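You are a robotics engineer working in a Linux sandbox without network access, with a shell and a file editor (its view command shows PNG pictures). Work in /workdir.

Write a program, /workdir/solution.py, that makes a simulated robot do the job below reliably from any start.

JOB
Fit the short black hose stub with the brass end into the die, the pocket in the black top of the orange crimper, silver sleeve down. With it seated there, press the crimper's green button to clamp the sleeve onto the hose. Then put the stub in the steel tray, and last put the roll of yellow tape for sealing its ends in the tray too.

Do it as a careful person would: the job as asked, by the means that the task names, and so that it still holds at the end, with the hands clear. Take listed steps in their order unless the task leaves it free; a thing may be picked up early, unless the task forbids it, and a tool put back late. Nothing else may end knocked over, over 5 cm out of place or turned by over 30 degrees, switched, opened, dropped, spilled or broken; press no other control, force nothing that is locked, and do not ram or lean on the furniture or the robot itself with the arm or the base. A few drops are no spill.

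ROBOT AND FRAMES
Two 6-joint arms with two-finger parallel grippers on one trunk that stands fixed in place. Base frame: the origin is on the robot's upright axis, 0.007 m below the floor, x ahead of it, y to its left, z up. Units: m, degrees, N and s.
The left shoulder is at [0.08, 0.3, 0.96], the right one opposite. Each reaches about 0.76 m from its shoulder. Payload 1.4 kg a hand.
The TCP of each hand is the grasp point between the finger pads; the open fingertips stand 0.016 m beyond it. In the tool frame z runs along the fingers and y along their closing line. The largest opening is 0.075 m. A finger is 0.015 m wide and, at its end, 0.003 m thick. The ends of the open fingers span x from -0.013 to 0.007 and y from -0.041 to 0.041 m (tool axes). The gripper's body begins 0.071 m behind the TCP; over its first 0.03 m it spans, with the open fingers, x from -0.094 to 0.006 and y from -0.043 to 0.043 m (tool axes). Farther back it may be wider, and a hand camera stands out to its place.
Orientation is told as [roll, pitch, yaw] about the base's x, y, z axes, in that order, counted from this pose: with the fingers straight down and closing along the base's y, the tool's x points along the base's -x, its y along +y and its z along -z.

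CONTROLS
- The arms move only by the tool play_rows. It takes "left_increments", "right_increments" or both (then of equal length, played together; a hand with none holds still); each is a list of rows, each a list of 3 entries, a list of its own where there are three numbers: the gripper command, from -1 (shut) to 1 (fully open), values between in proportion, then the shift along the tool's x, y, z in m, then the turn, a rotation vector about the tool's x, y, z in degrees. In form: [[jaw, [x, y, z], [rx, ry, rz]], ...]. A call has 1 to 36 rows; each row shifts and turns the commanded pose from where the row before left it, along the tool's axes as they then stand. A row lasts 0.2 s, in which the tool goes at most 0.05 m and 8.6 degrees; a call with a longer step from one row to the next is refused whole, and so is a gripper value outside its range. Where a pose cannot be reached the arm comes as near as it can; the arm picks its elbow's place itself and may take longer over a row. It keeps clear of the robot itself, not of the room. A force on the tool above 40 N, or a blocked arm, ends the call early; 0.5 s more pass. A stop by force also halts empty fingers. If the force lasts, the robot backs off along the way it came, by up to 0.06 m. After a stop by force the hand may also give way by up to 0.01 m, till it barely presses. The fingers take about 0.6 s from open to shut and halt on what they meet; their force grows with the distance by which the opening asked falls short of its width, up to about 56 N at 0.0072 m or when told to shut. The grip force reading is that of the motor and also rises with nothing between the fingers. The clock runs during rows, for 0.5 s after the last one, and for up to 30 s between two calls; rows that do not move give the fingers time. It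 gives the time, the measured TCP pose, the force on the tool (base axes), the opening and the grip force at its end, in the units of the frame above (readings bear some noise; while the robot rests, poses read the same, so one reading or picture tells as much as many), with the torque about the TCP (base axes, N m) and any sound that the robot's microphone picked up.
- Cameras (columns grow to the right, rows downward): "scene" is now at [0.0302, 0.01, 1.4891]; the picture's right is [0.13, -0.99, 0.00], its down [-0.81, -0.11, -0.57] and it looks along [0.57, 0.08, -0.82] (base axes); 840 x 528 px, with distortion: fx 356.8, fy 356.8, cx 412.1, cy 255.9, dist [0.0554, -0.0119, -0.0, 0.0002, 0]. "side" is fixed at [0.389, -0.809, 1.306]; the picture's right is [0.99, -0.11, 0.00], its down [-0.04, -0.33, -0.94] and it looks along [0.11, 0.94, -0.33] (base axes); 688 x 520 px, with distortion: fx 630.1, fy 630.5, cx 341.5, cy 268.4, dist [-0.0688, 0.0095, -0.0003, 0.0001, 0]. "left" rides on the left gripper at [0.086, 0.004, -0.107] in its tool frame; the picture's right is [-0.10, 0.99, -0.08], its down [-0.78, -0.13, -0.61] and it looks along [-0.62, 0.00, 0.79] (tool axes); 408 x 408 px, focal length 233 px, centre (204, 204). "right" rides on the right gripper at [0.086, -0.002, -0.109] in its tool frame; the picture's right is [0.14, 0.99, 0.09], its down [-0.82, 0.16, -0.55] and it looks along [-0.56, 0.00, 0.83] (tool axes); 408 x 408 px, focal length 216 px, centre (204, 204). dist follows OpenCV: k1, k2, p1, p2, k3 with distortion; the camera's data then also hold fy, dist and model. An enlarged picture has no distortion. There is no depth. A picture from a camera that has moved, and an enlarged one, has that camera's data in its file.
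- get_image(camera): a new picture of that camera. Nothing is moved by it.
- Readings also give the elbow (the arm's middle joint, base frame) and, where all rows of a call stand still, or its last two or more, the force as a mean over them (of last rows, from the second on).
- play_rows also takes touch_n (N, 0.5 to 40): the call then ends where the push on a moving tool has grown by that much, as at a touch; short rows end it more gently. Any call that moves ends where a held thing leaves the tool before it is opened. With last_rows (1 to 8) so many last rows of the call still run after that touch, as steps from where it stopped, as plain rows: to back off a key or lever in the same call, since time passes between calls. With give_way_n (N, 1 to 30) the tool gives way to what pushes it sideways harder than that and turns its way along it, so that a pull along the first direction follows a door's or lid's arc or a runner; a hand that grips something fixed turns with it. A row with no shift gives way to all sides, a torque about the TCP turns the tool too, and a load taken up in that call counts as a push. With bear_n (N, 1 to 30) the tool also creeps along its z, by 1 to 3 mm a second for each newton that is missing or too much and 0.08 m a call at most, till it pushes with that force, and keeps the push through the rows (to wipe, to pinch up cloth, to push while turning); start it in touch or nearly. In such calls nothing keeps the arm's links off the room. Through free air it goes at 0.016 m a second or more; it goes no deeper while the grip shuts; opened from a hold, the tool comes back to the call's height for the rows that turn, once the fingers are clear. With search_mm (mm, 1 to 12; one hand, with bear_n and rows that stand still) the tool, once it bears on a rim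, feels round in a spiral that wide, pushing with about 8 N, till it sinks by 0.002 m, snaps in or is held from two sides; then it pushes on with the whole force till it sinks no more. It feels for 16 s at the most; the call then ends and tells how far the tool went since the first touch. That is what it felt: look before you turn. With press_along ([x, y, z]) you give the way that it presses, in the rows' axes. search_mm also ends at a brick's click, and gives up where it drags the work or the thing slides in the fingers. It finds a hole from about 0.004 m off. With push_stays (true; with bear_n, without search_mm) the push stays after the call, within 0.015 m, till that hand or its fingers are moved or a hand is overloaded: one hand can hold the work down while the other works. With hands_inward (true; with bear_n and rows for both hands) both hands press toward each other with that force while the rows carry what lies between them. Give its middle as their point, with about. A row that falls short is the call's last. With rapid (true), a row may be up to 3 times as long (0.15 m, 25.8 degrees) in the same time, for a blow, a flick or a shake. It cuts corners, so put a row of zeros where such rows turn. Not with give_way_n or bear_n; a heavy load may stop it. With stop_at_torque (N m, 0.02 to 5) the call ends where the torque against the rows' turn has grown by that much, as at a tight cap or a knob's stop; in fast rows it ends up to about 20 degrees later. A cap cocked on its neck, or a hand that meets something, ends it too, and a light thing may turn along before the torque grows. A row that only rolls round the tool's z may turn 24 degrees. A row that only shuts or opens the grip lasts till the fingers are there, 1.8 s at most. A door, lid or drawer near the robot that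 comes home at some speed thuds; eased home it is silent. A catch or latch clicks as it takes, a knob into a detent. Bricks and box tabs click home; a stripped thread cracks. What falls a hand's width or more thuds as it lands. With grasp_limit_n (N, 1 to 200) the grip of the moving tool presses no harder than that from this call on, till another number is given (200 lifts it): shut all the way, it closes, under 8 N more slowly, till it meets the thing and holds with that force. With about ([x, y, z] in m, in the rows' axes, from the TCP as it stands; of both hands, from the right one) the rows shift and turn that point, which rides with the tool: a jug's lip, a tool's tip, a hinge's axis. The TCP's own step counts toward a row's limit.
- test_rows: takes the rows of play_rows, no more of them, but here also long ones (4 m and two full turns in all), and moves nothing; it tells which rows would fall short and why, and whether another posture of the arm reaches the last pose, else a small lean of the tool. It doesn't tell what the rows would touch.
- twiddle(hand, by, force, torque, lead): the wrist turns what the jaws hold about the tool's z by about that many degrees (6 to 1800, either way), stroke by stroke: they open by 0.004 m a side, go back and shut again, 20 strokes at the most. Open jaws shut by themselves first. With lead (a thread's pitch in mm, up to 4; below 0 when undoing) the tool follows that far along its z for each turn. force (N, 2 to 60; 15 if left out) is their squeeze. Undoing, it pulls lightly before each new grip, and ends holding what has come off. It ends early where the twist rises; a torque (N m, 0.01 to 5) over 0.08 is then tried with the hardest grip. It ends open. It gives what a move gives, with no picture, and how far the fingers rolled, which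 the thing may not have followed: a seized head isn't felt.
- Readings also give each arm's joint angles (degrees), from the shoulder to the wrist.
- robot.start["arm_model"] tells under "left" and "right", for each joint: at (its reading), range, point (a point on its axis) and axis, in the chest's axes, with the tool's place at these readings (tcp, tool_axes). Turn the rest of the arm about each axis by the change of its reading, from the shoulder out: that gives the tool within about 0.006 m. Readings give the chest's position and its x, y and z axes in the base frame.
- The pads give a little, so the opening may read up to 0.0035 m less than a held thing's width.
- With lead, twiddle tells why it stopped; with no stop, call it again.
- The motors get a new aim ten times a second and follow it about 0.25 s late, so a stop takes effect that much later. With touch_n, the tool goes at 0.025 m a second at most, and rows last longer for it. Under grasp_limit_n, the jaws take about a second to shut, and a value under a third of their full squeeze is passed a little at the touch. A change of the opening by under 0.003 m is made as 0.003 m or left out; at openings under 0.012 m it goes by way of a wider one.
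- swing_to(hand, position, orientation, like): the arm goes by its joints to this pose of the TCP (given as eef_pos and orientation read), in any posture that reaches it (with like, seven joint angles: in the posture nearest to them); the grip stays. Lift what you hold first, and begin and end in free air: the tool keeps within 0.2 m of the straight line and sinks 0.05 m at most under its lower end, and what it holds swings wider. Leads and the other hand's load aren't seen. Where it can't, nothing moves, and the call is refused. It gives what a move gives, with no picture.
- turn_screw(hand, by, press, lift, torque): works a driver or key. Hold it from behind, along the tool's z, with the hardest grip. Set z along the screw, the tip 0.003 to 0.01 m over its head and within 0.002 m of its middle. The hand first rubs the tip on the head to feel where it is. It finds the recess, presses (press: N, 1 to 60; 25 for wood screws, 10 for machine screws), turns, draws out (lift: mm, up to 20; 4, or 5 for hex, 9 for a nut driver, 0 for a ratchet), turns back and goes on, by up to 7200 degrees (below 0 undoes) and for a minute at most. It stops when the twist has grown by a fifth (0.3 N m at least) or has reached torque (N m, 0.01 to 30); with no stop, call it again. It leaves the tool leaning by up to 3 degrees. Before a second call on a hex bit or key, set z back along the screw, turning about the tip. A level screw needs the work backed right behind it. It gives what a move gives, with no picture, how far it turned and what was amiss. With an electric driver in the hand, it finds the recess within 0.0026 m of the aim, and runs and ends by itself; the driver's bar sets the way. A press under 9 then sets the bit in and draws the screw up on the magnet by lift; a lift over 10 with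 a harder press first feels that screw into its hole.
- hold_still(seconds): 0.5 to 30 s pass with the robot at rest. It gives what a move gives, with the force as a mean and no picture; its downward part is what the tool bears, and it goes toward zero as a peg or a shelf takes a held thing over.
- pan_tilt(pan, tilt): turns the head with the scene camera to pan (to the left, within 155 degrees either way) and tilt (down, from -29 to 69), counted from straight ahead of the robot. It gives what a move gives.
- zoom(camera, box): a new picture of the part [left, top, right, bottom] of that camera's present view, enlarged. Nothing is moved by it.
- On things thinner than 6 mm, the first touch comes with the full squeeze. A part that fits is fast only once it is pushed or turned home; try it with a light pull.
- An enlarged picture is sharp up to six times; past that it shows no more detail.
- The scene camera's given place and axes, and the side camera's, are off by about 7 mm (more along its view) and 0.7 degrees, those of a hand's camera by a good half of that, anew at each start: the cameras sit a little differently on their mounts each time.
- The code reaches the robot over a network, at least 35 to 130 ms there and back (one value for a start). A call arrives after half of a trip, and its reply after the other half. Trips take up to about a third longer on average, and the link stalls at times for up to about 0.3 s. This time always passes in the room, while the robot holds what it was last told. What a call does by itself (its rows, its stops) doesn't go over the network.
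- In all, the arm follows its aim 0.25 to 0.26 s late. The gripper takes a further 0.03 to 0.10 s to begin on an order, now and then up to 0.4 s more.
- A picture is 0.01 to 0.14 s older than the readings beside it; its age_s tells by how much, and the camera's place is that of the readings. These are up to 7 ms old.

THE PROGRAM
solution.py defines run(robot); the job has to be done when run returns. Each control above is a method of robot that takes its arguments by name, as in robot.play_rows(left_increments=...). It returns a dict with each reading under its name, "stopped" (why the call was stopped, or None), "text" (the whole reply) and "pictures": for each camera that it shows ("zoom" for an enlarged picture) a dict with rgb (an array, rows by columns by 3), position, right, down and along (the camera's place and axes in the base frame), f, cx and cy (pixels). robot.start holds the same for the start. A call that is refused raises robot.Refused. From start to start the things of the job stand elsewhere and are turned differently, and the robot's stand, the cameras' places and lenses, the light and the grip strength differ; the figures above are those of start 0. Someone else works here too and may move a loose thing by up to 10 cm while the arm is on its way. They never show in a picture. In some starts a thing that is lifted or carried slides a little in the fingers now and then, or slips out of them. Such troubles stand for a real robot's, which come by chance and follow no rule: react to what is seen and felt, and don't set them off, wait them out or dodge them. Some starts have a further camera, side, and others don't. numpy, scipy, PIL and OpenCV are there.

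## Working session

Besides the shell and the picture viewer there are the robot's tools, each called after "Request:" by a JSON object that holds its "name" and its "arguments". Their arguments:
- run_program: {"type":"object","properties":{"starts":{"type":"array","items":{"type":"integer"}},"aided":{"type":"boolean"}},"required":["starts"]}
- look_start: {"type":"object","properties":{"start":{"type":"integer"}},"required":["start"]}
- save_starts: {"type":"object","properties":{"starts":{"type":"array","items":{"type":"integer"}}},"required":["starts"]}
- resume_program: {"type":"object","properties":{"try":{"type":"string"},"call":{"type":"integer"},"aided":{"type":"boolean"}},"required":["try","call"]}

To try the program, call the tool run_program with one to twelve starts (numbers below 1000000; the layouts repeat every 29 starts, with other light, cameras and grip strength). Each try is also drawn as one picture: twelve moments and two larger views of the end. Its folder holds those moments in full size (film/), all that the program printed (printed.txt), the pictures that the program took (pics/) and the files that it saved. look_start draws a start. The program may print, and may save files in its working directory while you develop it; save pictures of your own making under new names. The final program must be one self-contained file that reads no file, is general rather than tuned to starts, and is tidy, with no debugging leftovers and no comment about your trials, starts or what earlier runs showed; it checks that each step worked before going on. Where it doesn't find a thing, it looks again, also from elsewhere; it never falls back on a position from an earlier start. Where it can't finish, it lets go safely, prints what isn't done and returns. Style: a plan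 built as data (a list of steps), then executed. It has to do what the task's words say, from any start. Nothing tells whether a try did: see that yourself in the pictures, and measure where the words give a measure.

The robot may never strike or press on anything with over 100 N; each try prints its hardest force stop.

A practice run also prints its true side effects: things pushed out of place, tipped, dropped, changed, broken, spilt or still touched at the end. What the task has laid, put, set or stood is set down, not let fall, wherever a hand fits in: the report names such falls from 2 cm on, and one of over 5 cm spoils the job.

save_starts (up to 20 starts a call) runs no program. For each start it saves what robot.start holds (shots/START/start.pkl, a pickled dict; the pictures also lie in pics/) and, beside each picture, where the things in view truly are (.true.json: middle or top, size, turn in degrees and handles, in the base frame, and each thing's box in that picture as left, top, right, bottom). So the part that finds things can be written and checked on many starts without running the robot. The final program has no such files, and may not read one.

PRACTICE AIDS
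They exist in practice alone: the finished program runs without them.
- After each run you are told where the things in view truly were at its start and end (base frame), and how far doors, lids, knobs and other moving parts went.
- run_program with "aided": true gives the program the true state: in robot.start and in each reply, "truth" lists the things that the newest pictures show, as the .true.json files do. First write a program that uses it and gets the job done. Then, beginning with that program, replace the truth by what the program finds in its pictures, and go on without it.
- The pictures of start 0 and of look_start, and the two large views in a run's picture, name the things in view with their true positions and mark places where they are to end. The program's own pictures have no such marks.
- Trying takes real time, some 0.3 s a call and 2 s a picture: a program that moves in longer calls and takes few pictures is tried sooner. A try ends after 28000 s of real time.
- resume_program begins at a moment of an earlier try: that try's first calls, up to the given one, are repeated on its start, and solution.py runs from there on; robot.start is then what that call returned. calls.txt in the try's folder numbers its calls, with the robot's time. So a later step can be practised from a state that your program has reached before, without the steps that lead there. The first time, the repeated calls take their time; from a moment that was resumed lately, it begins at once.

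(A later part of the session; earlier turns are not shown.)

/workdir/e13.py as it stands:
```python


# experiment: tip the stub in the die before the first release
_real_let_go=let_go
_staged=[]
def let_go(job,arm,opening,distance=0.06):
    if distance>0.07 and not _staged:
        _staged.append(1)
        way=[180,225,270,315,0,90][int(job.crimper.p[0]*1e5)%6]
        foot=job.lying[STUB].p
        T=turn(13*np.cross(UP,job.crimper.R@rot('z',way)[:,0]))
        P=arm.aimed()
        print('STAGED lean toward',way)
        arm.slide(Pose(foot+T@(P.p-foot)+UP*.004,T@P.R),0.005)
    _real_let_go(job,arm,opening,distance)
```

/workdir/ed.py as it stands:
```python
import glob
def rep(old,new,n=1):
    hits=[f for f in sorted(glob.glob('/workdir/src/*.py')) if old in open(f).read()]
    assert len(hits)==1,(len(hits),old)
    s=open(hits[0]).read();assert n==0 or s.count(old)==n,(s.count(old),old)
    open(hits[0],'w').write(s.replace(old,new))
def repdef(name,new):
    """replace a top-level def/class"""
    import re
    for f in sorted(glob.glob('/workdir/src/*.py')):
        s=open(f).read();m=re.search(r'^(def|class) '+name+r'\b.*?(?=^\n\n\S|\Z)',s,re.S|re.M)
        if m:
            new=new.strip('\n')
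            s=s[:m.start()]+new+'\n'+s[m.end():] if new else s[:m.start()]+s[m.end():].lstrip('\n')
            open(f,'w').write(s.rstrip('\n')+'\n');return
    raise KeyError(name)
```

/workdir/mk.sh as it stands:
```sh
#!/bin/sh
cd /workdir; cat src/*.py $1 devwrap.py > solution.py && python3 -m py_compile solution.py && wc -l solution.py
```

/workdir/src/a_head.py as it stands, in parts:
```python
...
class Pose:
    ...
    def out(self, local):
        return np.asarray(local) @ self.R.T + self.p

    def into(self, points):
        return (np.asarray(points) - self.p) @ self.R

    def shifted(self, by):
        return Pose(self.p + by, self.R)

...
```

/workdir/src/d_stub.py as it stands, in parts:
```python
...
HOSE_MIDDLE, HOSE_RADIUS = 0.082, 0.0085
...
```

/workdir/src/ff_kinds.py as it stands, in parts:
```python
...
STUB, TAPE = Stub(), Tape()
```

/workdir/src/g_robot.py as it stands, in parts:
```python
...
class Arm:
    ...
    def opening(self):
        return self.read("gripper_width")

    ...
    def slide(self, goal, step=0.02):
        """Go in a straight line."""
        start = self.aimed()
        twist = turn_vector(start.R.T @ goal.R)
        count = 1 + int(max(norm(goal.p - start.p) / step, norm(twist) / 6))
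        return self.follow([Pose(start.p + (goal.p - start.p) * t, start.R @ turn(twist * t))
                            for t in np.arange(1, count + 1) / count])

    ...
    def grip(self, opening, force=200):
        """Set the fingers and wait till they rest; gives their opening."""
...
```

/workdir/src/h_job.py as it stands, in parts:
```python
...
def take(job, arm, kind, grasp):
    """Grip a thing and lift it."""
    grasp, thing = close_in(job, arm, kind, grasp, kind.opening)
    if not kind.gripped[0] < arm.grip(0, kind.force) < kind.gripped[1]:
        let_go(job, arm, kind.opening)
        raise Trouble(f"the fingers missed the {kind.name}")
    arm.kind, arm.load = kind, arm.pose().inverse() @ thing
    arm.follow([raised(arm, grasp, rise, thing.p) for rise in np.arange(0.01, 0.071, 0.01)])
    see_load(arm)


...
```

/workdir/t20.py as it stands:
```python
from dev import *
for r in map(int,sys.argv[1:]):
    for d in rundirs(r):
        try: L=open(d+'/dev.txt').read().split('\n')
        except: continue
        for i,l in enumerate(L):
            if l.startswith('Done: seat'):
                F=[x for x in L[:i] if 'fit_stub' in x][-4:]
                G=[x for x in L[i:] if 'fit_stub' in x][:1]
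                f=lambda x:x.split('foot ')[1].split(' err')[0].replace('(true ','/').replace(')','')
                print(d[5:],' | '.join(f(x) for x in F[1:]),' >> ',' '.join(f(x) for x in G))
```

```bash
cd /workdir && sed -n '/Done: find the tray/,$p' runs/041_start350/dev.txt | cut -c1-150 | head -62; echo; sed -n '/STAGED/,/Done: seat/p' runs/041_start311/dev.txt | head -3;  sed -n '/Could not see that/,/Done: pick up the stub/p' runs/041_start311/dev.txt | grep -v "tray\|tape\|likeness" | cut -c1-150
```

```text
Done: find the tray, the tape and the stub.
   [33] choose_pose 16.4s right pitch 78 q [ 15.8  14.6 123.2 -40.3  -7.4   6.4] reach 128 leeway [0.4 3.5 3.9] cost 2.5
   [37] fit_stub 0.2s score [0.66] foot [-244.5   54.9    4.8] lean 1.6 (true 0) err [-3.5 -3.6 -1.2]
   [41] fit_stub 0.1s score [0.68] foot [-247.2   54.9    5.2] lean 2.0 (true 0) err [-5.3 -3.7 -0.8]
   [45] grip 0.0168 lag [0.5 0.2 1.9]
   [47] fit_stub 0.1s score [0.67] foot [-248.1   53.6   71.7] lean 2.2 (true 1) err [-2.6 -4.3  0.6]
   [47] fit_stub 0.1s score [0.66] foot [-251.    53.6   71.7] lean 3.4 (true 1) err [-3.9 -4.5  0.6]
   [47] slid 2.8 mid [25.1 -0.   9.5] axis [-98.3  -0.3 -18.2] open 0.0168
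Done: pick up the stub.
   [49] align_to_crimper 0.0s 0.94
   [50] fit_stub 0.1s score [0.67] foot [-245.6   53.7   71.8] lean 1.3 (true 1) err [-1.4 -4.2  0.7]
   [50] fit_stub 0.1s score [0.67] foot [-247.9   53.7   71.6] lean 2.1 (true 1) err [-2.6 -4.4  0.6]
   [50] slid 2.5 mid [24.7 -0.1 10.7] axis [-98.   -0.4 -19.9] open 0.0168
   [52] fit_stub 0.1s score [0.62] foot [  0.2  -0.4 138.9] lean 8.7 (true 9) err [15.  -2.3 11. ]
   [52] fit_stub 0.1s score [0.62] foot [  0.5  -0.4 138.8] lean 8.8 (true 9) err [15.1 -2.3 10.9]
   [52] slid 3.2 mid [24.5 -0.4 12.3] axis [-98.4  -0.5 -17.9] open 0.0168
   [55] fit_stub 0.3s score [0.42, 0.6] foot [-16.8   2.4 113. ] lean 5.2 (true 7) err [ 1.2 -0.9 -1.3]
   [62] fit_stub 0.3s score [0.39, 0.61] foot [ -0.5  -0.9 129.1] lean 11.2 (true 12) err [ 1.1 -0.7 -1.4]
   [68] fit_stub 0.4s score [0.42, 0.63] foot [ -0.6  -2.  102.7] lean 9.3 (true 10) err [ 0.6 -0.2 -1.3]
   [71] fit_stub 0.3s score [0.41, 0.62] foot [ -3.   -1.5 100.6] lean 8.5 (true 9) err [ 0.2 -0.2 -1.2]
   [74] fit_stub 0.3s score [0.4, 0.57] foot [-3.5 -0.4 77.9] lean 6.6 (true 7) err [ 0.1  0.6 -1.6]
   [77] fit_stub 0.3s score [0.37, 0.55] foot [-2.1 -0.6 59.6] lean 5.3 (true 6) err [ 0.1  0.2 -1.7]
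     offset [14.   1.2 11.4] q2 26
   [77] let_go lag [ 0.2 -0.9  5.9] F [-13.8, -2.0, -2.2] true height 136.0 tilt 6
STAGED lean toward 315
     moved [ -9. -16.  -3.]
Done: seat the stub in the die.
   [81] choose_pose 0.5s right pitch 71 q [ -0.2  44.6  91.2 -31.9   8.  -69.1] reach 116 leeway [0.9 1.  1. ] cost 0.2
   [82] grip 0.0 lag [ 0.4 -0.1 -3.9]
Done: bring the hand to the button.
   [86] fit_stub 0.3s score [0.67, 0.69] foot [ 5.8 -0.8 62.4] lean 23.1 (true 24) err [ 0.6 -0.3 -1.6]
Could not see that the stub is seated: the stub does not stand straight in the die.
   [86] choose_pose 13.7s right pitch 98 q [  5.5  55.9  64.1 -43.3  -4.5  17. ] reach 51 leeway [0.7 0.7 2.4] cost 1.6
   [91] fit_stub 0.1s score [0.5] foot [12.  -6.6 75.7] lean 23.0 (true 24) err [ 7.6 -5.4 11.7]
   [98] fit_stub 0.2s score [0.52] foot [11.4 -4.3 77.3] lean 23.6 (true 24) err [ 6.8 -4.3 13.1]
   [103] grip 0.0212 lag [-0.4  0.2  3.5]
     offset [14.   1.2 11.4] q2 59
   [103] let_go lag [-0.5  1.5  3.5] F [-6.1, 1.1, 0.1] true height 132.9999999999999 tilt 24
     moved [0. 0. 0.]
Could not pick up the stub: the fingers missed the stub.
   [109] fit_tray 0.1s score 0.5899999737739563 at [595.2  70.  877.3] err [ -1.7   1.1 -17. ] yaw 29/-151.0
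   [110] find_tape 0.1s score 0.5799999833106995 at [556.6 251.1 877.4] err [-0.8  1.2 -8.9] yaw -0/54.0
   [111] fit_tape 0.1s score [0.8] at [556.7 251.  877.2] err [-0.7  1.1 -9.1] yaw -0/54.0
   [112] stub_likenesses 3.9s 3
   [113] fit_stub 0.2s score [0.54] foot [ 74.  -24.8  11.8] lean 22.0 (true 24) err [ 78.2 -21.3 -51.7]
   [116] find_stub 1.1s score [0.65, 0.56] foot [10.3 -1.2 59.1] lean 23.4 (true 24) err [ 5.6 -1.1 -5.1]
   [116] choose_pose 14.7s right pitch 98 q [  5.2  56.8  62.3 -41.8  -4.2  17.9] reach 47 leeway [0.6 0.6 2.4] cost 2.1
   [120] fit_stub 0.1s score [0.5] foot [ 9.4 -4.  76. ] lean 22.5 (true 24) err [ 7.5 -5.2 12.3]
   [127] fit_stub 0.1s score [0.52] foot [ 7.9 -3.7 73.6] lean 22.8 (true 24) err [ 4.5 -4.2  9.7]
   [133] grip 0.0216 lag [ 0.7 -0.  -1.5]
     offset [14.   1.2 11.4] q2 61
   [133] let_go lag [ 0.5  0.5 -1.9] F [-7.4, -0.9, 0.5] true height 132.9999999999999 tilt 24
     moved [ 0. -1.  0.]
Could not pick up the stub: the fingers missed the stub.
   [139] fit_tray 0.1s score 0.5899999737739563 at [595.2  70.  877.3] err [ -1.7   1.1 -17. ] yaw 29/-151.0
   [140] find_tape 0.1s score 0.5799999833106995 at [557.  251.1 877.3] err [-0.4  1.2 -9. ] yaw 0/54.0
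   [141] fit_tape 0.1s score [0.8] at [556.8 251.  877.2] err [-0.6  1.1 -9.1] yaw -0/54.0
   [142] stub_likenesses 3.9s 3
   [143] fit_stub 0.2s score [0.56] foot [ 62.1 -19.9  20.1] lean 23.9 (true 25) err [ 65.9 -18.6 -44.3]
   [146] find_stub 0.9s score [0.66, 0.54] foot [ 9.7  0.4 60.3] lean 25.2 (true 25) err [ 5.  -1.1 -4.8]
   [146] choose_pose 14.9s right pitch 97 q [  4.9  56.7  62.7 -41.8  -4.4  20.8] reach 48 leeway [0.6 0.7 2.4] cost 2.0
   [150] fit_stub 0.1s score [0.51] foot [20.8 -7.9 79.6] lean 25.4 (true 25) err [17.  -8.5 14.4]

STAGED lean toward 315
     moved [-14.8 -17.2  -2. ]
Done: seat the stub in the die.
Could not see that the stub is seated: the stub does not stand straight in the die.
   [94] choose_pose 4.1s right pitch 98 q [ 11.4  54.5  65.4 -40.6 -10.3  13.2] reach 54 leeway [0.7 0.8 2.5] cost 0.6
   [99] fit_stub 0.1s score [0.47] foot [ 4.6 -3.6 76. ] lean 21.3 (true 24) err [ 4.  -3.9 11.9]
   [102] fit_stub 0.2s score [0.55] foot [ 1.7 -3.3 77. ] lean 21.1 (true 24) err [ 1.  -3.4 13. ]
   [108] grip 0.0211 lag [-1.1  0.4 -1.2]
     offset [4.9 1.7 4.8] q2 66
   [108] let_go lag [-1.1  0.7 -1. ] F [-6.6, -1.7, 0.1] true height 134.0 tilt 24
     moved [ 0. -3. -1.]
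Could not pick up the stub: the fingers missed the stub.
   [118] fit_stub 0.2s score [0.52] foot [ 61.4 -11.7  22.1] lean 25.2 (true 26) err [ 64. -13. -43.]
   [121] find_stub 1.0s score [0.53, 0.51] foot [ 8.   1.9 62.3] lean 26.6 (true 26) err [ 1.4  1.4 -3.6]
   [121] choose_pose 14.4s right pitch 98 q [ 12.3  54.9  65.4 -40.5 -16.   16.3] reach 54 leeway [0.6 0.7 2.4] cost 1.8
   [125] fit_stub 0.2s score [0.44] foot [15.3 -5.8 79.5] lean 27.2 (true 26) err [ 9.3 -6.7 13.2]
   [131] fit_stub 0.1s score [0.44] foot [12.4 -6.4 83.4] lean 26.6 (true 26) err [ 6.9 -7.1 17.4]
   [137] grip 0.02 lag [ 0.3 -0.2 -1.1]
   [139] fit_stub 0.1s score [0.61] foot [  6.2  -1.  135.7] lean 29.9 (true 27) err [-5.9 -0.8 -0.3]
   [139] fit_stub 0.1s score [0.62] foot [  6.8  -1.4 135.8] lean 30.2 (true 27) err [-6.  -0.8 -0.4]
   [139] slid 14.3 mid [26.1  0.5  1.4] axis [-96.3  -1.4 -26.9] open 0.02
Done: pick up the stub.
```

```bash
cd /workdir && grep -n "gripped" src/*.py && python3 - <<'E'
from ed import *
rep('''    if not kind.gripped[0] < arm.grip(0, kind.force) < kind.gripped[1]:
''','''    if arm.grip(0, kind.force) > 0.0195 and kind is STUB:    # the fingers have met one of its metal ends
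        inward = np.copysign(0.012, HOSE_MIDDLE - thing.into(grasp.out([-0.01, 0, 0]))[2]) * thing.R[:, 2]
        grasp, thing = grasp.shifted(inward), thing.shifted(inward)
        arm.grip(kind.opening)
        arm.slide(grasp, 0.006)
        arm.grip(0, kind.force)
    if not kind.gripped[0] < arm.opening() < kind.gripped[1]:
''')
E
grep -h "grip 0\.0[12]" runs/0{27,28,29,33,34,36,41}_*/dev.txt | awk '{print $3}' | sort -n | awk '{a[NR]=$1} END{for(i=1;i<=NR;i++) if(i<4||i>NR-22) printf a[i]" "; print NR}'
sed -i 's/way=\[180,225,270,315,0,90\]\[int(job.crimper.p\[0\]\*1e5)%6\]/way=[180,225,270,315,0][int(job.crimper.p[0]*1e5)%5]/' e13.py; ./mk.sh e13.py
```

```text
src/ff_kinds.py:17:    gripped = 0.011, 0.0208    # what the opening reads in a proper grip
src/ff_kinds.py:43:    gripped = 0.055, 0.071
src/h_job.py:299:    if not kind.gripped[0] < arm.grip(0, kind.force) < kind.gripped[1]:
src/h_job.py:618:        gripped = along_stub(arm.load, GRASP_LEVEL)
src/h_job.py:629:                arm.offset_at_die = arm.pose().out(gripped) - along_stub(job.lying[STUB], GRASP_LEVEL)
src/h_job.py:803:        raise Trouble("it has to be gripped anew")
0.0141 0.0158 0.016 0.018 0.018 0.018 0.0181 0.0181 0.0181 0.0181 0.0181 0.0182 0.0182 0.0182 0.0183 0.0183 0.0185 0.02 0.0208 0.0211 0.0212 0.0212 0.0212 0.0212 0.0216 174
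2208 solution.py
```

Request:
{"name": "run_program", "arguments": {"starts": [350,379,311,316,317,318], "aided": true}}

```text
start 350: the program ran to its end; ended at 365 s after 240 calls; force stops 0; side effects: none; picture: runs/042_start350/film.png
truly, at the start (base frame, m): hydraulic hose stub middle [0.58, -0.174, 0.959], turned -86.0 degrees; crimp button middle [0.736, -0.315, 0.914], slid to -0.0 (shut 0.0, open 0.004); parts tray middle [0.579, 0.058, 0.895], turned -151.0 degrees; electrical tape roll middle [0.54, 0.239, 0.887], turned 54.0 degrees; wheel spacer middle [0.751, 0.287, 0.886], turned 134.0 degrees; crimper jaw middle [0.828, -0.239, 0.957], slid to 0.0 (shut 0.0, open 0.018); drill chuck middle [0.686, 0.485, 1.169], turned to 0.0 degrees (shut 0.0, open 360.0)
truly, at the end (base frame, m): hydraulic hose stub middle [0.545, 0.034, 0.893], turned -108.0 degrees; crimp button middle [0.736, -0.315, 0.914], slid to -0.0 (shut 0.0, open 0.004); parts tray middle [0.579, 0.058, 0.895], turned -151.0 degrees; electrical tape roll middle [0.598, 0.09, 0.891], turned 27.0 degrees; drill press switch middle [0.624, 0.478, 1.348], turned to 0.0 degrees (shut 0.0, open 90.0); drill chuck middle [0.686, 0.485, 1.169], turned to 0.0 degrees (shut 0.0, open 360.0)
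truly, parts that move: crimp button slides from 0 (shut) to 4 (open) mm: -0 at the start, -0 to 4 on the way, -0 at the end; crimper jaw slides from 0 (shut) to 18 (open) mm: 0 at the start, 0 to 13.5 on the way, 0.6 at the end; drill chuck turns from 0 (shut) to 360 (open) degrees: 0 at the start, 0 to 0 on the way, 0 at the end; drill press switch turns from 0 (shut) to 90 (open) degrees: 0 at the start, 0 to 0 on the way, 0 at the end; drill quill slides from 0 (shut) to 85 (open) mm: -0 at the start, -0 to -0 on the way, -0 at the end; drill feed lever turns from 0 (shut) to 85 (open) degrees: -0 at the start, -0 to -0 on the way, -0 at the end
STAGED lean toward 0
Could not see that the stub is seated: the stub does not stand straight in the die.
calls 240 time 362.9

start 379: the program ran to its end; ended at 337 s after 222 calls; force stops 0; side effects: none; picture: runs/042_start379/film.png
truly, at the start (base frame, m): hydraulic hose stub middle [0.58, -0.174, 0.959], turned -86.0 degrees; crimp button middle [0.736, -0.315, 0.914], slid to -0.0 (shut 0.0, open 0.004); parts tray middle [0.579, 0.058, 0.895], turned -151.0 degrees; electrical tape roll middle [0.54, 0.239, 0.887], turned 54.0 degrees; wheel spacer middle [0.751, 0.287, 0.886], turned 134.0 degrees; crimper jaw middle [0.828, -0.239, 0.957], slid to 0.0 (shut 0.0, open 0.018); drill chuck middle [0.686, 0.485, 1.169], turned to 0.0 degrees (shut 0.0, open 360.0)
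truly, at the end (base frame, m): hydraulic hose stub middle [0.54, 0.034, 0.893], turned 68.0 degrees; crimp button middle [0.736, -0.315, 0.914], slid to -0.0 (shut 0.0, open 0.004); parts tray middle [0.58, 0.059, 0.895], turned -151.0 degrees; electrical tape roll middle [0.588, 0.088, 0.891], turned 26.0 degrees; drill press switch middle [0.624, 0.478, 1.348], turned to 0.0 degrees (shut 0.0, open 90.0); drill chuck middle [0.686, 0.485, 1.169], turned to 0.0 degrees (shut 0.0, open 360.0)
truly, parts that move: crimp button slides from 0 (shut) to 4 (open) mm: -0 at the start, -0 to 4 on the way, -0 at the end; crimper jaw slides from 0 (shut) to 18 (open) mm: 0 at the start, 0 to 14.2 on the way, 0.7 at the end; drill chuck turns from 0 (shut) to 360 (open) degrees: 0 at the start, 0 to 0 on the way, 0 at the end; drill press switch turns from 0 (shut) to 90 (open) degrees: 0 at the start, 0 to 0 on the way, 0 at the end; drill quill slides from 0 (shut) to 85 (open) mm: -0 at the start, -0 to -0 on the way, -0 at the end; drill feed lever turns from 0 (shut) to 85 (open) degrees: -0 at the start, -0 to -0 on the way, -0 at the end
STAGED lean toward 270
Could not see that the stub is seated: the stub does not stand straight in the die.
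calls 222 time 334.9

start 311: the program ran to its end; ended at 389 s after 253 calls; force stops 0; side effects: none; picture: runs/042_start311/film.png
truly, at the start (base frame, m): hydraulic hose stub middle [0.56, -0.119, 0.965], turned -89.0 degrees; crimp button middle [0.708, -0.262, 0.92], slid to -0.0 (shut 0.0, open 0.004); parts tray middle [0.565, 0.118, 0.902], turned -85.0 degrees; electrical tape roll middle [0.547, 0.341, 0.894], turned 10.0 degrees; wheel spacer middle [0.792, 0.297, 0.892], turned 89.0 degrees; rusty brake rotor middle [0.701, -0.592, 0.902], turned 64.0 degrees; crimper jaw middle [0.803, -0.191, 0.963], slid to 0.0 (shut 0.0, open 0.018)
truly, at the end (base frame, m): hydraulic hose stub middle [0.623, 0.146, 0.9], turned 8.0 degrees; crimp button middle [0.708, -0.262, 0.92], slid to -0.0 (shut 0.0, open 0.004); parts tray middle [0.566, 0.119, 0.902], turned -85.0 degrees; electrical tape roll middle [0.54, 0.098, 0.898], turned -18.0 degrees; drill chuck middle [0.696, 0.538, 1.176], turned to 0.0 degrees (shut 0.0, open 360.0)
truly, parts that move: crimp button slides from 0 (shut) to 4 (open) mm: -0 at the start, -0 to 4 on the way, -0 at the end; crimper jaw slides from 0 (shut) to 18 (open) mm: 0 at the start, 0 to 14.1 on the way, 0.7 at the end; drill press switch turns from 0 (shut) to 90 (open) degrees: 0 at the start, 0 to 0 on the way, 0 at the end; drill chuck turns from 0 (shut) to 360 (open) degrees: 0 at the start, 0 to 0 on the way, 0 at the end; drill quill slides from 0 (shut) to 85 (open) mm: -0 at the start, -0 to -0 on the way, -0 at the end; drill feed lever turns from 0 (shut) to 85 (open) degrees: -0 at the start, -0 to -0 on the way, -0 at the end
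STAGED lean toward 225
Could not see that the stub is seated: the stub does not stand straight in the die.
Could not pick up the stub: the stub is no longer where it was.
calls 253 time 387.2

start 316: the program ran to its end; ended at 313 s after 214 calls; force stops 0; side effects: none; picture: runs/042_start316/film.png
truly, at the start (base frame, m): hydraulic hose stub middle [0.47, -0.053, 0.965], turned -97.0 degrees; crimper die top [0.703, -0.132, 0.944], turned -95.0 degrees; crimp button middle [0.595, -0.223, 0.92], slid to -0.0 (shut 0.0, open 0.004); parts tray middle [0.508, 0.129, 0.902], turned 69.0 degrees; electrical tape roll middle [0.569, 0.314, 0.894], turned -54.0 degrees; rusty brake rotor middle [0.511, -0.548, 0.902], turned 141.0 degrees; crimper jaw middle [0.7, -0.166, 0.963], slid to 0.0 (shut 0.0, open 0.018); wheel spacer middle [0.729, 0.372, 0.892], turned 111.0 degrees
truly, at the end (base frame, m): hydraulic hose stub middle [0.517, 0.11, 0.9], turned -162.0 degrees; crimper die top [0.703, -0.132, 0.944], turned -95.0 degrees; crimp button middle [0.595, -0.223, 0.92], slid to -0.0 (shut 0.0, open 0.004); parts tray middle [0.507, 0.13, 0.902], turned 69.0 degrees; electrical tape roll middle [0.463, 0.086, 0.898], turned -84.0 degrees; rusty brake rotor middle [0.511, -0.548, 0.902], turned 141.0 degrees
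truly, parts that move: crimp button slides from 0 (shut) to 4 (open) mm: -0 at the start, -0 to 3.3 on the way, -0 at the end; crimper jaw slides from 0 (shut) to 18 (open) mm: 0 at the start, 0 to 14.2 on the way, 0.7 at the end; drill chuck turns from 0 (shut) to 360 (open) degrees: 0 at the start, 0 to 0 on the way, 0 at the end; drill press switch turns from 0 (shut) to 90 (open) degrees: -0 at the start, -0 to -0 on the way, -0 at the end; drill quill slides from 0 (shut) to 85 (open) mm: -0 at the start, -0 to -0 on the way, -0 at the end
STAGED lean toward 270
Could not see that the stub is seated: the stub does not stand straight in the die.
calls 214 time 311.5

start 317: the program ran to its end; ended at 292 s after 203 calls; force stops 0; side effects: none; picture: runs/042_start317/film.png
truly, at the start (base frame, m): hydraulic hose stub middle [0.465, 0.009, 0.967], turned -93.0 degrees; crimper die top [0.708, -0.029, 0.946], turned -87.0 degrees; crimp button middle [0.614, -0.134, 0.922], slid to -0.0 (shut 0.0, open 0.004); parts tray middle [0.478, 0.203, 0.903], turned 84.0 degrees; electrical tape roll middle [0.443, 0.5, 0.895], turned 42.0 degrees; rusty brake rotor middle [0.634, -0.47, 0.904], turned 45.0 degrees; wheel spacer middle [0.681, 0.493, 0.894], turned 66.0 degrees
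truly, at the end (base frame, m): hydraulic hose stub middle [0.511, 0.198, 0.902], turned 19.0 degrees; crimp button middle [0.614, -0.134, 0.922], slid to -0.0 (shut 0.0, open 0.004); parts tray middle [0.476, 0.203, 0.903], turned 83.0 degrees; electrical tape roll middle [0.453, 0.144, 0.899], turned -4.0 degrees; drill chuck middle [0.608, 0.667, 1.177], turned to 0.0 degrees (shut 0.0, open 360.0); drill press switch middle [0.545, 0.663, 1.356], turned to -0.0 degrees (shut 0.0, open 90.0); drill quill middle [0.608, 0.667, 1.301], slid to -0.0 (shut 0.0, open 0.085); rusty brake rotor middle [0.634, -0.47, 0.904], turned 45.0 degrees
truly, parts that move: crimp button slides from 0 (shut) to 4 (open) mm: -0 at the start, -0 to 3.9 on the way, -0 at the end; drill chuck turns from 0 (shut) to 360 (open) degrees: 0 at the start, 0 to 0 on the way, 0 at the end; drill press switch turns from 0 (shut) to 90 (open) degrees: -0 at the start, -0 to -0 on the way, -0 at the end; drill quill slides from 0 (shut) to 85 (open) mm: -0 at the start, -0 to -0 on the way, -0 at the end; crimper jaw slides from 0 (shut) to 18 (open) mm: 0 at the start, 0 to 14.2 on the way, 0.7 at the end
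STAGED lean toward 180
Could not see that the stub is seated: the stub does not stand straight in the die.
calls 203 time 289.5

start 318: the program ran to its end; ended at 283 s after 208 calls; force stops 0; side effects: none; picture: runs/042_start318/film.png
truly, at the start (base frame, m): hydraulic hose stub middle [0.44, -0.025, 0.957], turned -80.0 degrees; crimp button middle [0.587, -0.169, 0.912], slid to -0.0 (shut 0.0, open 0.004); parts tray middle [0.462, 0.169, 0.893], turned -98.0 degrees; electrical tape roll middle [0.42, 0.379, 0.885], turned 96.0 degrees; rusty brake rotor middle [0.569, -0.486, 0.894], turned 114.0 degrees; wheel spacer middle [0.605, 0.426, 0.884], turned 97.0 degrees; crimper jaw middle [0.682, -0.098, 0.955], slid to 0.0 (shut 0.0, open 0.018)
truly, at the end (base frame, m): hydraulic hose stub middle [0.448, 0.143, 0.891], turned -163.0 degrees; crimp button middle [0.587, -0.169, 0.912], slid to -0.0 (shut 0.0, open 0.004); parts tray middle [0.461, 0.169, 0.893], turned -98.0 degrees; electrical tape roll middle [0.486, 0.219, 0.889], turned 68.0 degrees; drill chuck middle [0.579, 0.632, 1.168], turned to 0.0 degrees (shut 0.0, open 360.0); drill press switch middle [0.517, 0.628, 1.346], turned to -0.0 degrees (shut 0.0, open 90.0); drill quill middle [0.579, 0.632, 1.291], slid to -0.0 (shut 0.0, open 0.085); rusty brake rotor middle [0.569, -0.486, 0.894], turned 114.0 degrees; wheel spacer middle [0.605, 0.426, 0.884], turned 97.0 degrees
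truly, parts that move: crimp button slides from 0 (shut) to 4 (open) mm: -0 at the start, -0 to 4 on the way, -0 at the end; crimper jaw slides from 0 (shut) to 18 (open) mm: 0 at the start, 0 to 14.1 on the way, 0.7 at the end; drill chuck turns from 0 (shut) to 360 (open) degrees: 0 at the start, 0 to 0 on the way, 0 at the end; drill press switch turns from 0 (shut) to 90 (open) degrees: -0 at the start, -0 to -0 on the way, -0 at the end; drill quill slides from 0 (shut) to 85 (open) mm: -0 at the start, -0 to -0 on the way, -0 at the end; drill feed lever turns from 0 (shut) to 85 (open) degrees: -0 at the start, -0 to -0 on the way, -0 at the end
STAGED lean toward 315
Could not see that the stub is seated: the stub does not stand straight in the die.
calls 208 time 281.3
```

```bash
cd /workdir && for d in runs/042_*; do echo $d $(grep -h "grip 0\.0[12]" $d/dev.txt | awk '{print $3}'); done; for d in 042_start311 041_start312; do sed -n '/Could not see that/,/Done: pick up the stub/p' runs/$d/dev.txt | grep -v "tray\|tape\|likeness" | cut -c1-150; done; python3 t20.py 41 42 | cut -c1-200 | awk '{print $1, $0}' | sed 's/\[[^]]*\]//g' | cut -d' ' -f2-
```

```text
runs/042_start311 0.0166 0.0204 0.0166 0.0166
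runs/042_start316 0.0179 0.0171 0.0167
runs/042_start317 0.019 0.017 0.017
runs/042_start318 0.017 0.0167 0.0173
runs/042_start350 0.0172 0.022 0.0168 0.0172
runs/042_start379 0.017 0.0214 0.0198 0.0166
Could not see that the stub is seated: the stub does not stand straight in the die.
   [83] choose_pose 12.7s right pitch 98 q [ 11.4  55.1  64.9 -40.  -13.4  15.7] reach 53 leeway [0.6 0.6 2.3] cost 2.0
   [88] fit_stub 0.1s score [0.48] foot [ 7.8 -0.9 68. ] lean 28.1 (true 27) err [ 1.  -3.3  1.1]
   [94] fit_stub 0.1s score [0.5] foot [ 15.4 -12.   85.3] lean 22.7 (true 27) err [13.5 -8.9 21.6]
Could not pick up the stub: the stub is no longer where it was.
   [102] fit_stub 0.2s score [0.51] foot [ 60.  -10.9  23.5] lean 26.0 (true 27) err [ 62.1 -13.1 -42.1]
   [105] find_stub 0.9s score [0.54, 0.5] foot [ 8.1  2.3 62.5] lean 27.1 (true 27) err [ 1.8  0.6 -3.7]
   [105] choose_pose 13.2s right pitch 98 q [ 12.3  54.7  66.6 -42.3 -16.5  17.3] reach 56 leeway [0.6 0.6 2.4] cost 1.7
   [109] fit_stub 0.2s score [0.47] foot [ 24.4 -11.6  86.3] lean 27.0 (true 27) err [ 19.2 -12.   20.1]
   [112] fit_stub 0.1s score [0.41] foot [13.7 -8.1 85.2] lean 27.1 (true 27) err [ 8.4 -9.6 19. ]
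   [118] grip 0.0204 lag [-1.1  0.4 -0.3]
   [122] grip 0.0166 lag [ 0.2  0.8 -1.7]
   [124] fit_stub 0.1s score [0.44] foot [ 3.6  0.9 69.9] lean 23.5 (true 23) err [-2.1  0.4  3.6]
   [124] fit_stub 0.1s score [0.48] foot [ 33.9 -11.6  95.4] lean 29.9 (true 23) err [17.9 -8.  25.4]
   [124] slid 8.7 mid [16.7 -0.6  4.5] axis [-97.4   0.1 -22.6] open 0.0166
Done: pick up the stub.
Could not see that the stub is seated: the stub does not stand straight in the die.
   [93] choose_pose 1.7s right pitch 76 q [ 27.3  53.6  50.1   0.2  -4.5 -17.2] reach 26 leeway [1.8 1.9 2.1] cost 0.1
   [98] fit_stub 0.2s score [0.62] foot [ -8.  -12.9  66.9] lean 29.9 (true 32) err [-0.1 -3.1  1.9]
   [101] fit_stub 0.1s score [0.34] foot [-10.3   7.9  64.3] lean 20.6 (true 32) err [2.2 7.7 4.5]
   [105] fit_stub 0.2s score [0.31] foot [-6.  13.5 66. ] lean 18.6 (true 31) err [ 1.8 10.4  7.1]
Could not pick up the stub: the stub is no longer where it was.
   [113] fit_stub 0.2s score [0.62] foot [ 16.3 -14.9  52.6] lean 32.1 (true 32) err [ 16.6  -3.1 -12.9]
   [116] find_stub 1.1s score [0.63, 0.66] foot [ 2.3 -9.  68. ] lean 32.5 (true 32) err [-2.3 -1.   2.3]
   [116] choose_pose 2.1s right pitch 89 q [ 29.3  53.2  62.2 -24.5 -13.9 -33.3] reach 45 leeway [0.9 1.6 2.1] cost 0.1
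   [120] fit_stub 0.2s score [0.56] foot [ 8.2 -9.1 70.6] lean 31.3 (true 32) err [ 5.8 -0.5  5.6]
   [125] fit_stub 0.2s score [0.56] foot [11.2 -8.7 73.9] lean 32.5 (true 32) err [ 4.8 -1.   8.1]
   [129] grip 0.0167 lag [ 0.4  0.8 -0.7]
   [131] fit_stub 0.1s score [0.66] foot [  5.8 -11.9 136.2] lean 33.3 (true 33) err [ 1.2 -0.   5.9]
   [131] fit_stub 0.1s score [0.66] foot [  6.  -11.8 136.1] lean 33.3 (true 33) err [1.2 0.  5.8]
   [131] slid 3.2 mid [18.7 -1.7  2.1] axis [-97.7  -0.2 -21.4] open 0.0167
Done: pick up the stub.
041_start309  lean 0.4 /1 |  lean 0.6 /1 |  lean 1.1 /1  >>   lean 0.6 /34
041_start309  lean 0.5 /1 |  lean 0.5 /1 |  lean 0.6 /1  >>   lean 0.7 /0
041_start310  lean 0.3 /1 |  lean 0.3 /1 |  lean 0.4 /1  >>   lean 12.4 /14
041_start310  lean 0.5 /1 |  lean 0.6 /1 |  lean 0.7 /2  >>   lean 1.5 /0
041_start311  lean 6.8 /7 |  lean 4.9 /5 |  lean 4.5 /4  >>   lean 21.8 /24
041_start311  lean 8.4 /9 |  lean 4.9 /5 |  lean 4.4 /5  >>   lean 0.8 /0
041_start312  lean 4.5 /4 |  lean 1.6 /2 |  lean 0.8 /1  >>   lean 4.8 /32
041_start312  lean 1.7 /2 |  lean 0.2 /0 |  lean 0.5 /1  >>   lean 0.6 /0
041_start313  lean 0.3 /1 |  lean 0.4 /1 |  lean 1.2 /2  >>   lean 20.1 /21
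041_start313  lean 0.7 /1 |  lean 0.4 /1 |  lean 0.8 /2  >>   lean 0.8 /0
041_start314  lean 3.0 /3 |  lean 1.4 /2 |  lean 1.4 /2  >>   lean 2.6 /28
041_start314  lean 0.3 /0 |  lean 1.0 /1 |  lean 0.7 /1  >>   lean 1.2 /0
041_start315  lean 0.5 /1 |  lean 0.3 /1 |  lean 0.6 /1  >>   lean 12.4 /12
041_start315  lean 0.5 /1 |  lean 0.3 /1 |  lean 0.3 /1  >>   lean 0.9 /0
041_start350  lean 8.5 /9 |  lean 6.6 /7 |  lean 5.3 /6  >>   lean 23.1 /24
042_start311  lean 5.7 /5 |  lean 2.8 /3 |  lean 3.7 /4  >>   lean 26.0 /27
042_start311  lean 7.4 /8 |  lean 5.1 /5 |  lean 4.8 /5  >>   lean 0.9 /0
042_start316  lean 0.5 /0 |  lean 0.2 /1 |  lean 0.6 /1  >>   lean 2.6 /31
042_start316  lean 0.1 /1 |  lean 0.3 /1 |  lean 0.1 /1  >>   lean 0.9 /0
042_start317  lean 3.7 /4 |  lean 1.9 /3 |  lean 1.1 /2  >>   lean 13.3 /14
042_start317  lean 3.4 /3 |  lean 0.8 /1 |  lean 0.3 /1  >>   lean 0.8 /0
042_start318  lean 0.4 /1 |  lean 0.9 /1 |  lean 0.4 /1  >>   lean 25.1 /28
042_start318  lean 0.6 /0 |  lean 0.2 /0 |  lean 0.8 /1  >>   lean 0.9 /0
042_start350  lean 8.0 /9 |  lean 4.9 /6 |  lean 5.9 /8  >>   lean 13.7 /15
042_start350  lean 8.3 /9 |  lean 5.6 /8 |  lean 6.4 /8  >>   lean 0.5 /0
042_start379  lean 9.2 /10 |  lean 6.5 /8 |  lean 7.3 /8  >>   lean 8.1 /29
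042_start379  lean 12.3 /13 |  lean 9.3 /10 |  lean 6.8 /10  >>   lean 1.2 /0
```

```bash
cd /workdir && grep -n "match" src/ff_kinds.py; for d in 042_start379 042_start350; do grep -B3 -A1 "  offset" runs/$d/dev.txt | grep -A2 "fit_stub.*, 0" | cut -c1-150; grep "slid" runs/$d/dev.txt | head -6; done; for d in runs/04[12]_*; do grep -m1 -A2 "Done: bring the hand" $d/dev.txt | grep fit_stub | awk '{printf "%s %s lean-true %s | ", $5,$6,$0~/lean/?substr($0,index($0,"lean"),20):""}'; echo; done
```

```text
15:    fit, match = staticmethod(fit_stub), 0.42
41:    fit, match = staticmethod(fit_tape), 0.4
   [71] fit_stub 0.3s score [0.44, 0.62] foot [ -1.3  -0.4 101.8] lean 9.2 (true 10) err [ 0.9  0.  -1.2]
   [74] fit_stub 0.3s score [0.42, 0.58] foot [-4.   0.8 78. ] lean 6.5 (true 8) err [ 0.5  0.1 -1.5]
   [77] fit_stub 0.3s score [0.4, 0.54] foot [ 2.7  1.7 60.8] lean 7.3 (true 8) err [-0.9  0.7 -0.9]
     offset [13.1 -0.2 13.2] q2 28
   [77] let_go lag [1.7 2.2 3.8] F [4.7, 0.0, 2.1] true height 136.0 tilt 8
--
   [125] fit_stub 0.3s score [0.42, 0.57] foot [ -2.   -0.4 104.9] lean 12.3 (true 13) err [ 0.1  0.7 -0.8]
   [128] fit_stub 0.3s score [0.4, 0.53] foot [-3.2  0.3 75.7] lean 9.3 (true 10) err [-0.2  0.9 -1.3]
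   [131] fit_stub 0.3s score [0.38, 0.5] foot [-3.  -1.1 61.6] lean 6.8 (true 10) err [ 1.3  0.5 -0.9]
     offset [13.  -3.1 16.1] q2 22
   [131] let_go lag [ 0.  -0.2  7.9] F [0.9, 0.6, 0.2] true height 136.9999999999999 tilt 10
   [46] slid 1.3 mid [23.3 -0.1  6.8] axis [-98.4   0.3 -17.6] open 0.017
   [49] slid 0.2 mid [23.3 -0.2  6.9] axis [-98.4   0.4 -17.7] open 0.017
   [51] slid 5.1 mid [22.6 -0.   9.1] axis [-97.7   0.5 -21.2] open 0.017
   [107] slid 10.8 mid [20.1  2.4 -0.5] axis [-98.1  -3.6 -19.3] open 0.0198
   [110] slid 2.7 mid [20.3  2.3 -2. ] axis [-97.7  -4.  -20.8] open 0.0195
   [112] slid 1.0 mid [19.8  2.2 -1.8] axis [-97.9  -3.4 -20.2] open 0.0195
   [74] fit_stub 0.3s score [0.41, 0.63] foot [-1.6  0.3 99.9] lean 8.0 (true 9) err [ 1.  -1.1 -1.8]
   [77] fit_stub 0.3s score [0.39, 0.55] foot [-3.7  1.1 66.5] lean 4.9 (true 6) err [ 0.8  0.1 -0.8]
   [80] fit_stub 0.3s score [0.38, 0.57] foot [ 1.3 -0.  60.5] lean 5.9 (true 8) err [-0.4  0.3 -0.9]
     offset [10.9 -1.9 11. ] q2 28
   [80] let_go lag [ 1.1 -0.2  4. ] F [-1.7, 0.0, -1.0] true height 136.0 tilt 8
--
   [140] fit_stub 0.3s score [0.38, 0.61] foot [ -3.2   0.8 102.6] lean 8.3 (true 9) err [-1.   0.8 -0.2]
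   [143] fit_stub 0.3s score [0.35, 0.55] foot [-1.   1.1 71. ] lean 5.6 (true 8) err [-1.3  0.9  0.6]
   [146] fit_stub 0.3s score [0.35, 0.53] foot [ 1.   2.3 61.6] lean 6.4 (true 8) err [-2.5  1.3  0.2]
     offset [14.9 -3.5 10.8] q2 25
   [146] let_go lag [0.1 0.9 6.1] F [-5.7, -0.7, 0.3] true height 136.0 tilt 8
   [49] slid 2.5 mid [22.1  0.1  8.8] axis [-98.1  -1.5 -19.2] open 0.0172
   [52] slid 0.4 mid [22.  -0.1  8.8] axis [-98.2  -1.4 -18.9] open 0.0172
   [54] slid 4.9 mid [21.3  0.2 10.5] axis [-97.3  -1.4 -22.9] open 0.0172
   [111] slid 8.0 mid [17.9 -0.4  1.7] axis [-98.7  -0.1 -15.9] open 0.0168
   [114] slid 1.4 mid [18.1 -0.3  1.1] axis [-98.6  -0.3 -16.8] open 0.0168
   [116] slid 1.0 mid [17.7 -0.3  1.4] axis [-98.7  -0.1 -16.2] open 0.0168
[0.2, 0.15] lean-true lean 0.6 (true 34) e | [0.65, 0.68] lean-true lean 34.4 (true 34)  | 
[0.53, 0.65] lean-true lean 12.4 (true 14)  | 
[0.47, 0.49] lean-true lean 21.8 (true 24)  | 
[0.31, 0.27] lean-true lean 4.8 (true 32) e | [0.4, 0.55] lean-true lean 15.7 (true 32)  | 
[0.62, 0.68] lean-true lean 20.1 (true 21)  | 
[0.25, 0.18] lean-true lean 2.6 (true 28) e | [0.68, 0.64] lean-true lean 28.1 (true 28)  | 
[0.66, 0.73] lean-true lean 12.4 (true 12)  | 
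[0.67, 0.69] lean-true lean 23.1 (true 24)  | 
[0.43, 0.59] lean-true lean 26.0 (true 27)  | 
[0.25, 0.1] lean-true lean 2.6 (true 31) e | [0.62, 0.66] lean-true lean 31.0 (true 31)  | 
[0.66, 0.68] lean-true lean 13.3 (true 14)  | 
[0.49, 0.66] lean-true lean 25.1 (true 28)  | 
[0.63, 0.69] lean-true lean 13.7 (true 15)  | 
[0.21, 0.15] lean-true lean 8.1 (true 29) e | [0.6, 0.65] lean-true lean 28.7 (true 29)  | 
```

```bash
cd /workdir && cat runs/0{2[3-9],3[3-6]}_*/printed.txt | grep "Could not" | sort | uniq -c | sort -rn; ls -d runs/0{2[3-9],3[3-6]}_* | wc -l; grep -l "stopped on its way" runs/0{2,3,4}*/printed.txt; grep -h '!!' runs/0{2[3-9],3[3-6],4}*/dev.txt | cut -c1-130 | sed 's/call [0-9]*//' | sort | uniq -c | sort -rn | head -12; cat src/*.py > solution.py; python3 lint.py; wc -l solution.py
```

```text
     41 Could not pick up the stub: the stub slipped out of the fingers.
     33 Could not take the clamped stub: the stub slipped out of the fingers.
     16 Could not pick up the tape: the roll is no longer where it was.
     11 Could not pick up the tape: the roll slipped out of the fingers.
      9 Could not take the clamped stub: the hose stub is not to be seen.
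      6 Could not pick up the tape: the roll is out of reach.
      6 Could not pick up the stub: the stub is out of reach.
      5 Could not pick up the stub: the hose stub is not to be seen.
      4 Could not lay the stub in the tray: the stub slipped out of the fingers.
      4 Could not bring the hand to the button: the right arm was stopped on its way.
      3 Could not lay the tape in the tray: the roll slipped out of the fingers.
      3 Could not clear the hands: the right arm was stopped on its way.
      2 Could not take the clamped stub: the stub is no longer where it was.
      1 Could not take the clamped stub: the fingers missed the stub.
      1 Could not seat the stub in the die: the stub slipped out of the fingers.
      1 Could not seat the stub in the die: the left hand's camera does not make out the crimper.
      1 Could not pick up the stub: the stub is no longer where it was.
      1 Could not pick up the stub: no grasp suits the die.
      1 Could not lay the tape in the tray: the roll came down on something.
      1 Could not lay the tape in the tray: the left arm was stopped on its way.
84
runs/022_start31/printed.txt
runs/035_start19/printed.txt
runs/035_start24/printed.txt
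      4    !!  play_rows: None 
      3    !!  play_rows: stopped in row 8 (left hand): the held thing left the tool; the commanded pose is now the measured one 
      2    !!  play_rows: stopped in row 7 (left hand): the held thing left the tool; the commanded pose is now the measured one 
      2    !!  play_rows: stopped in row 6 (left hand): the held thing left the tool; the commanded pose is now the measured one 
      1    !!  play_rows: stopped in row 5 (left hand): the held thing left the tool; the commanded pose is now the measured one 
      1    !!  play_rows: stopped in row 4 (left hand): the held thing left the tool; the commanded pose is now the measured one 
lines 2082 long []
unused ['run', '__init__', '_', '__matmul__']
undefined ['refusal', 'trouble']
[]
2082 solution.py
```

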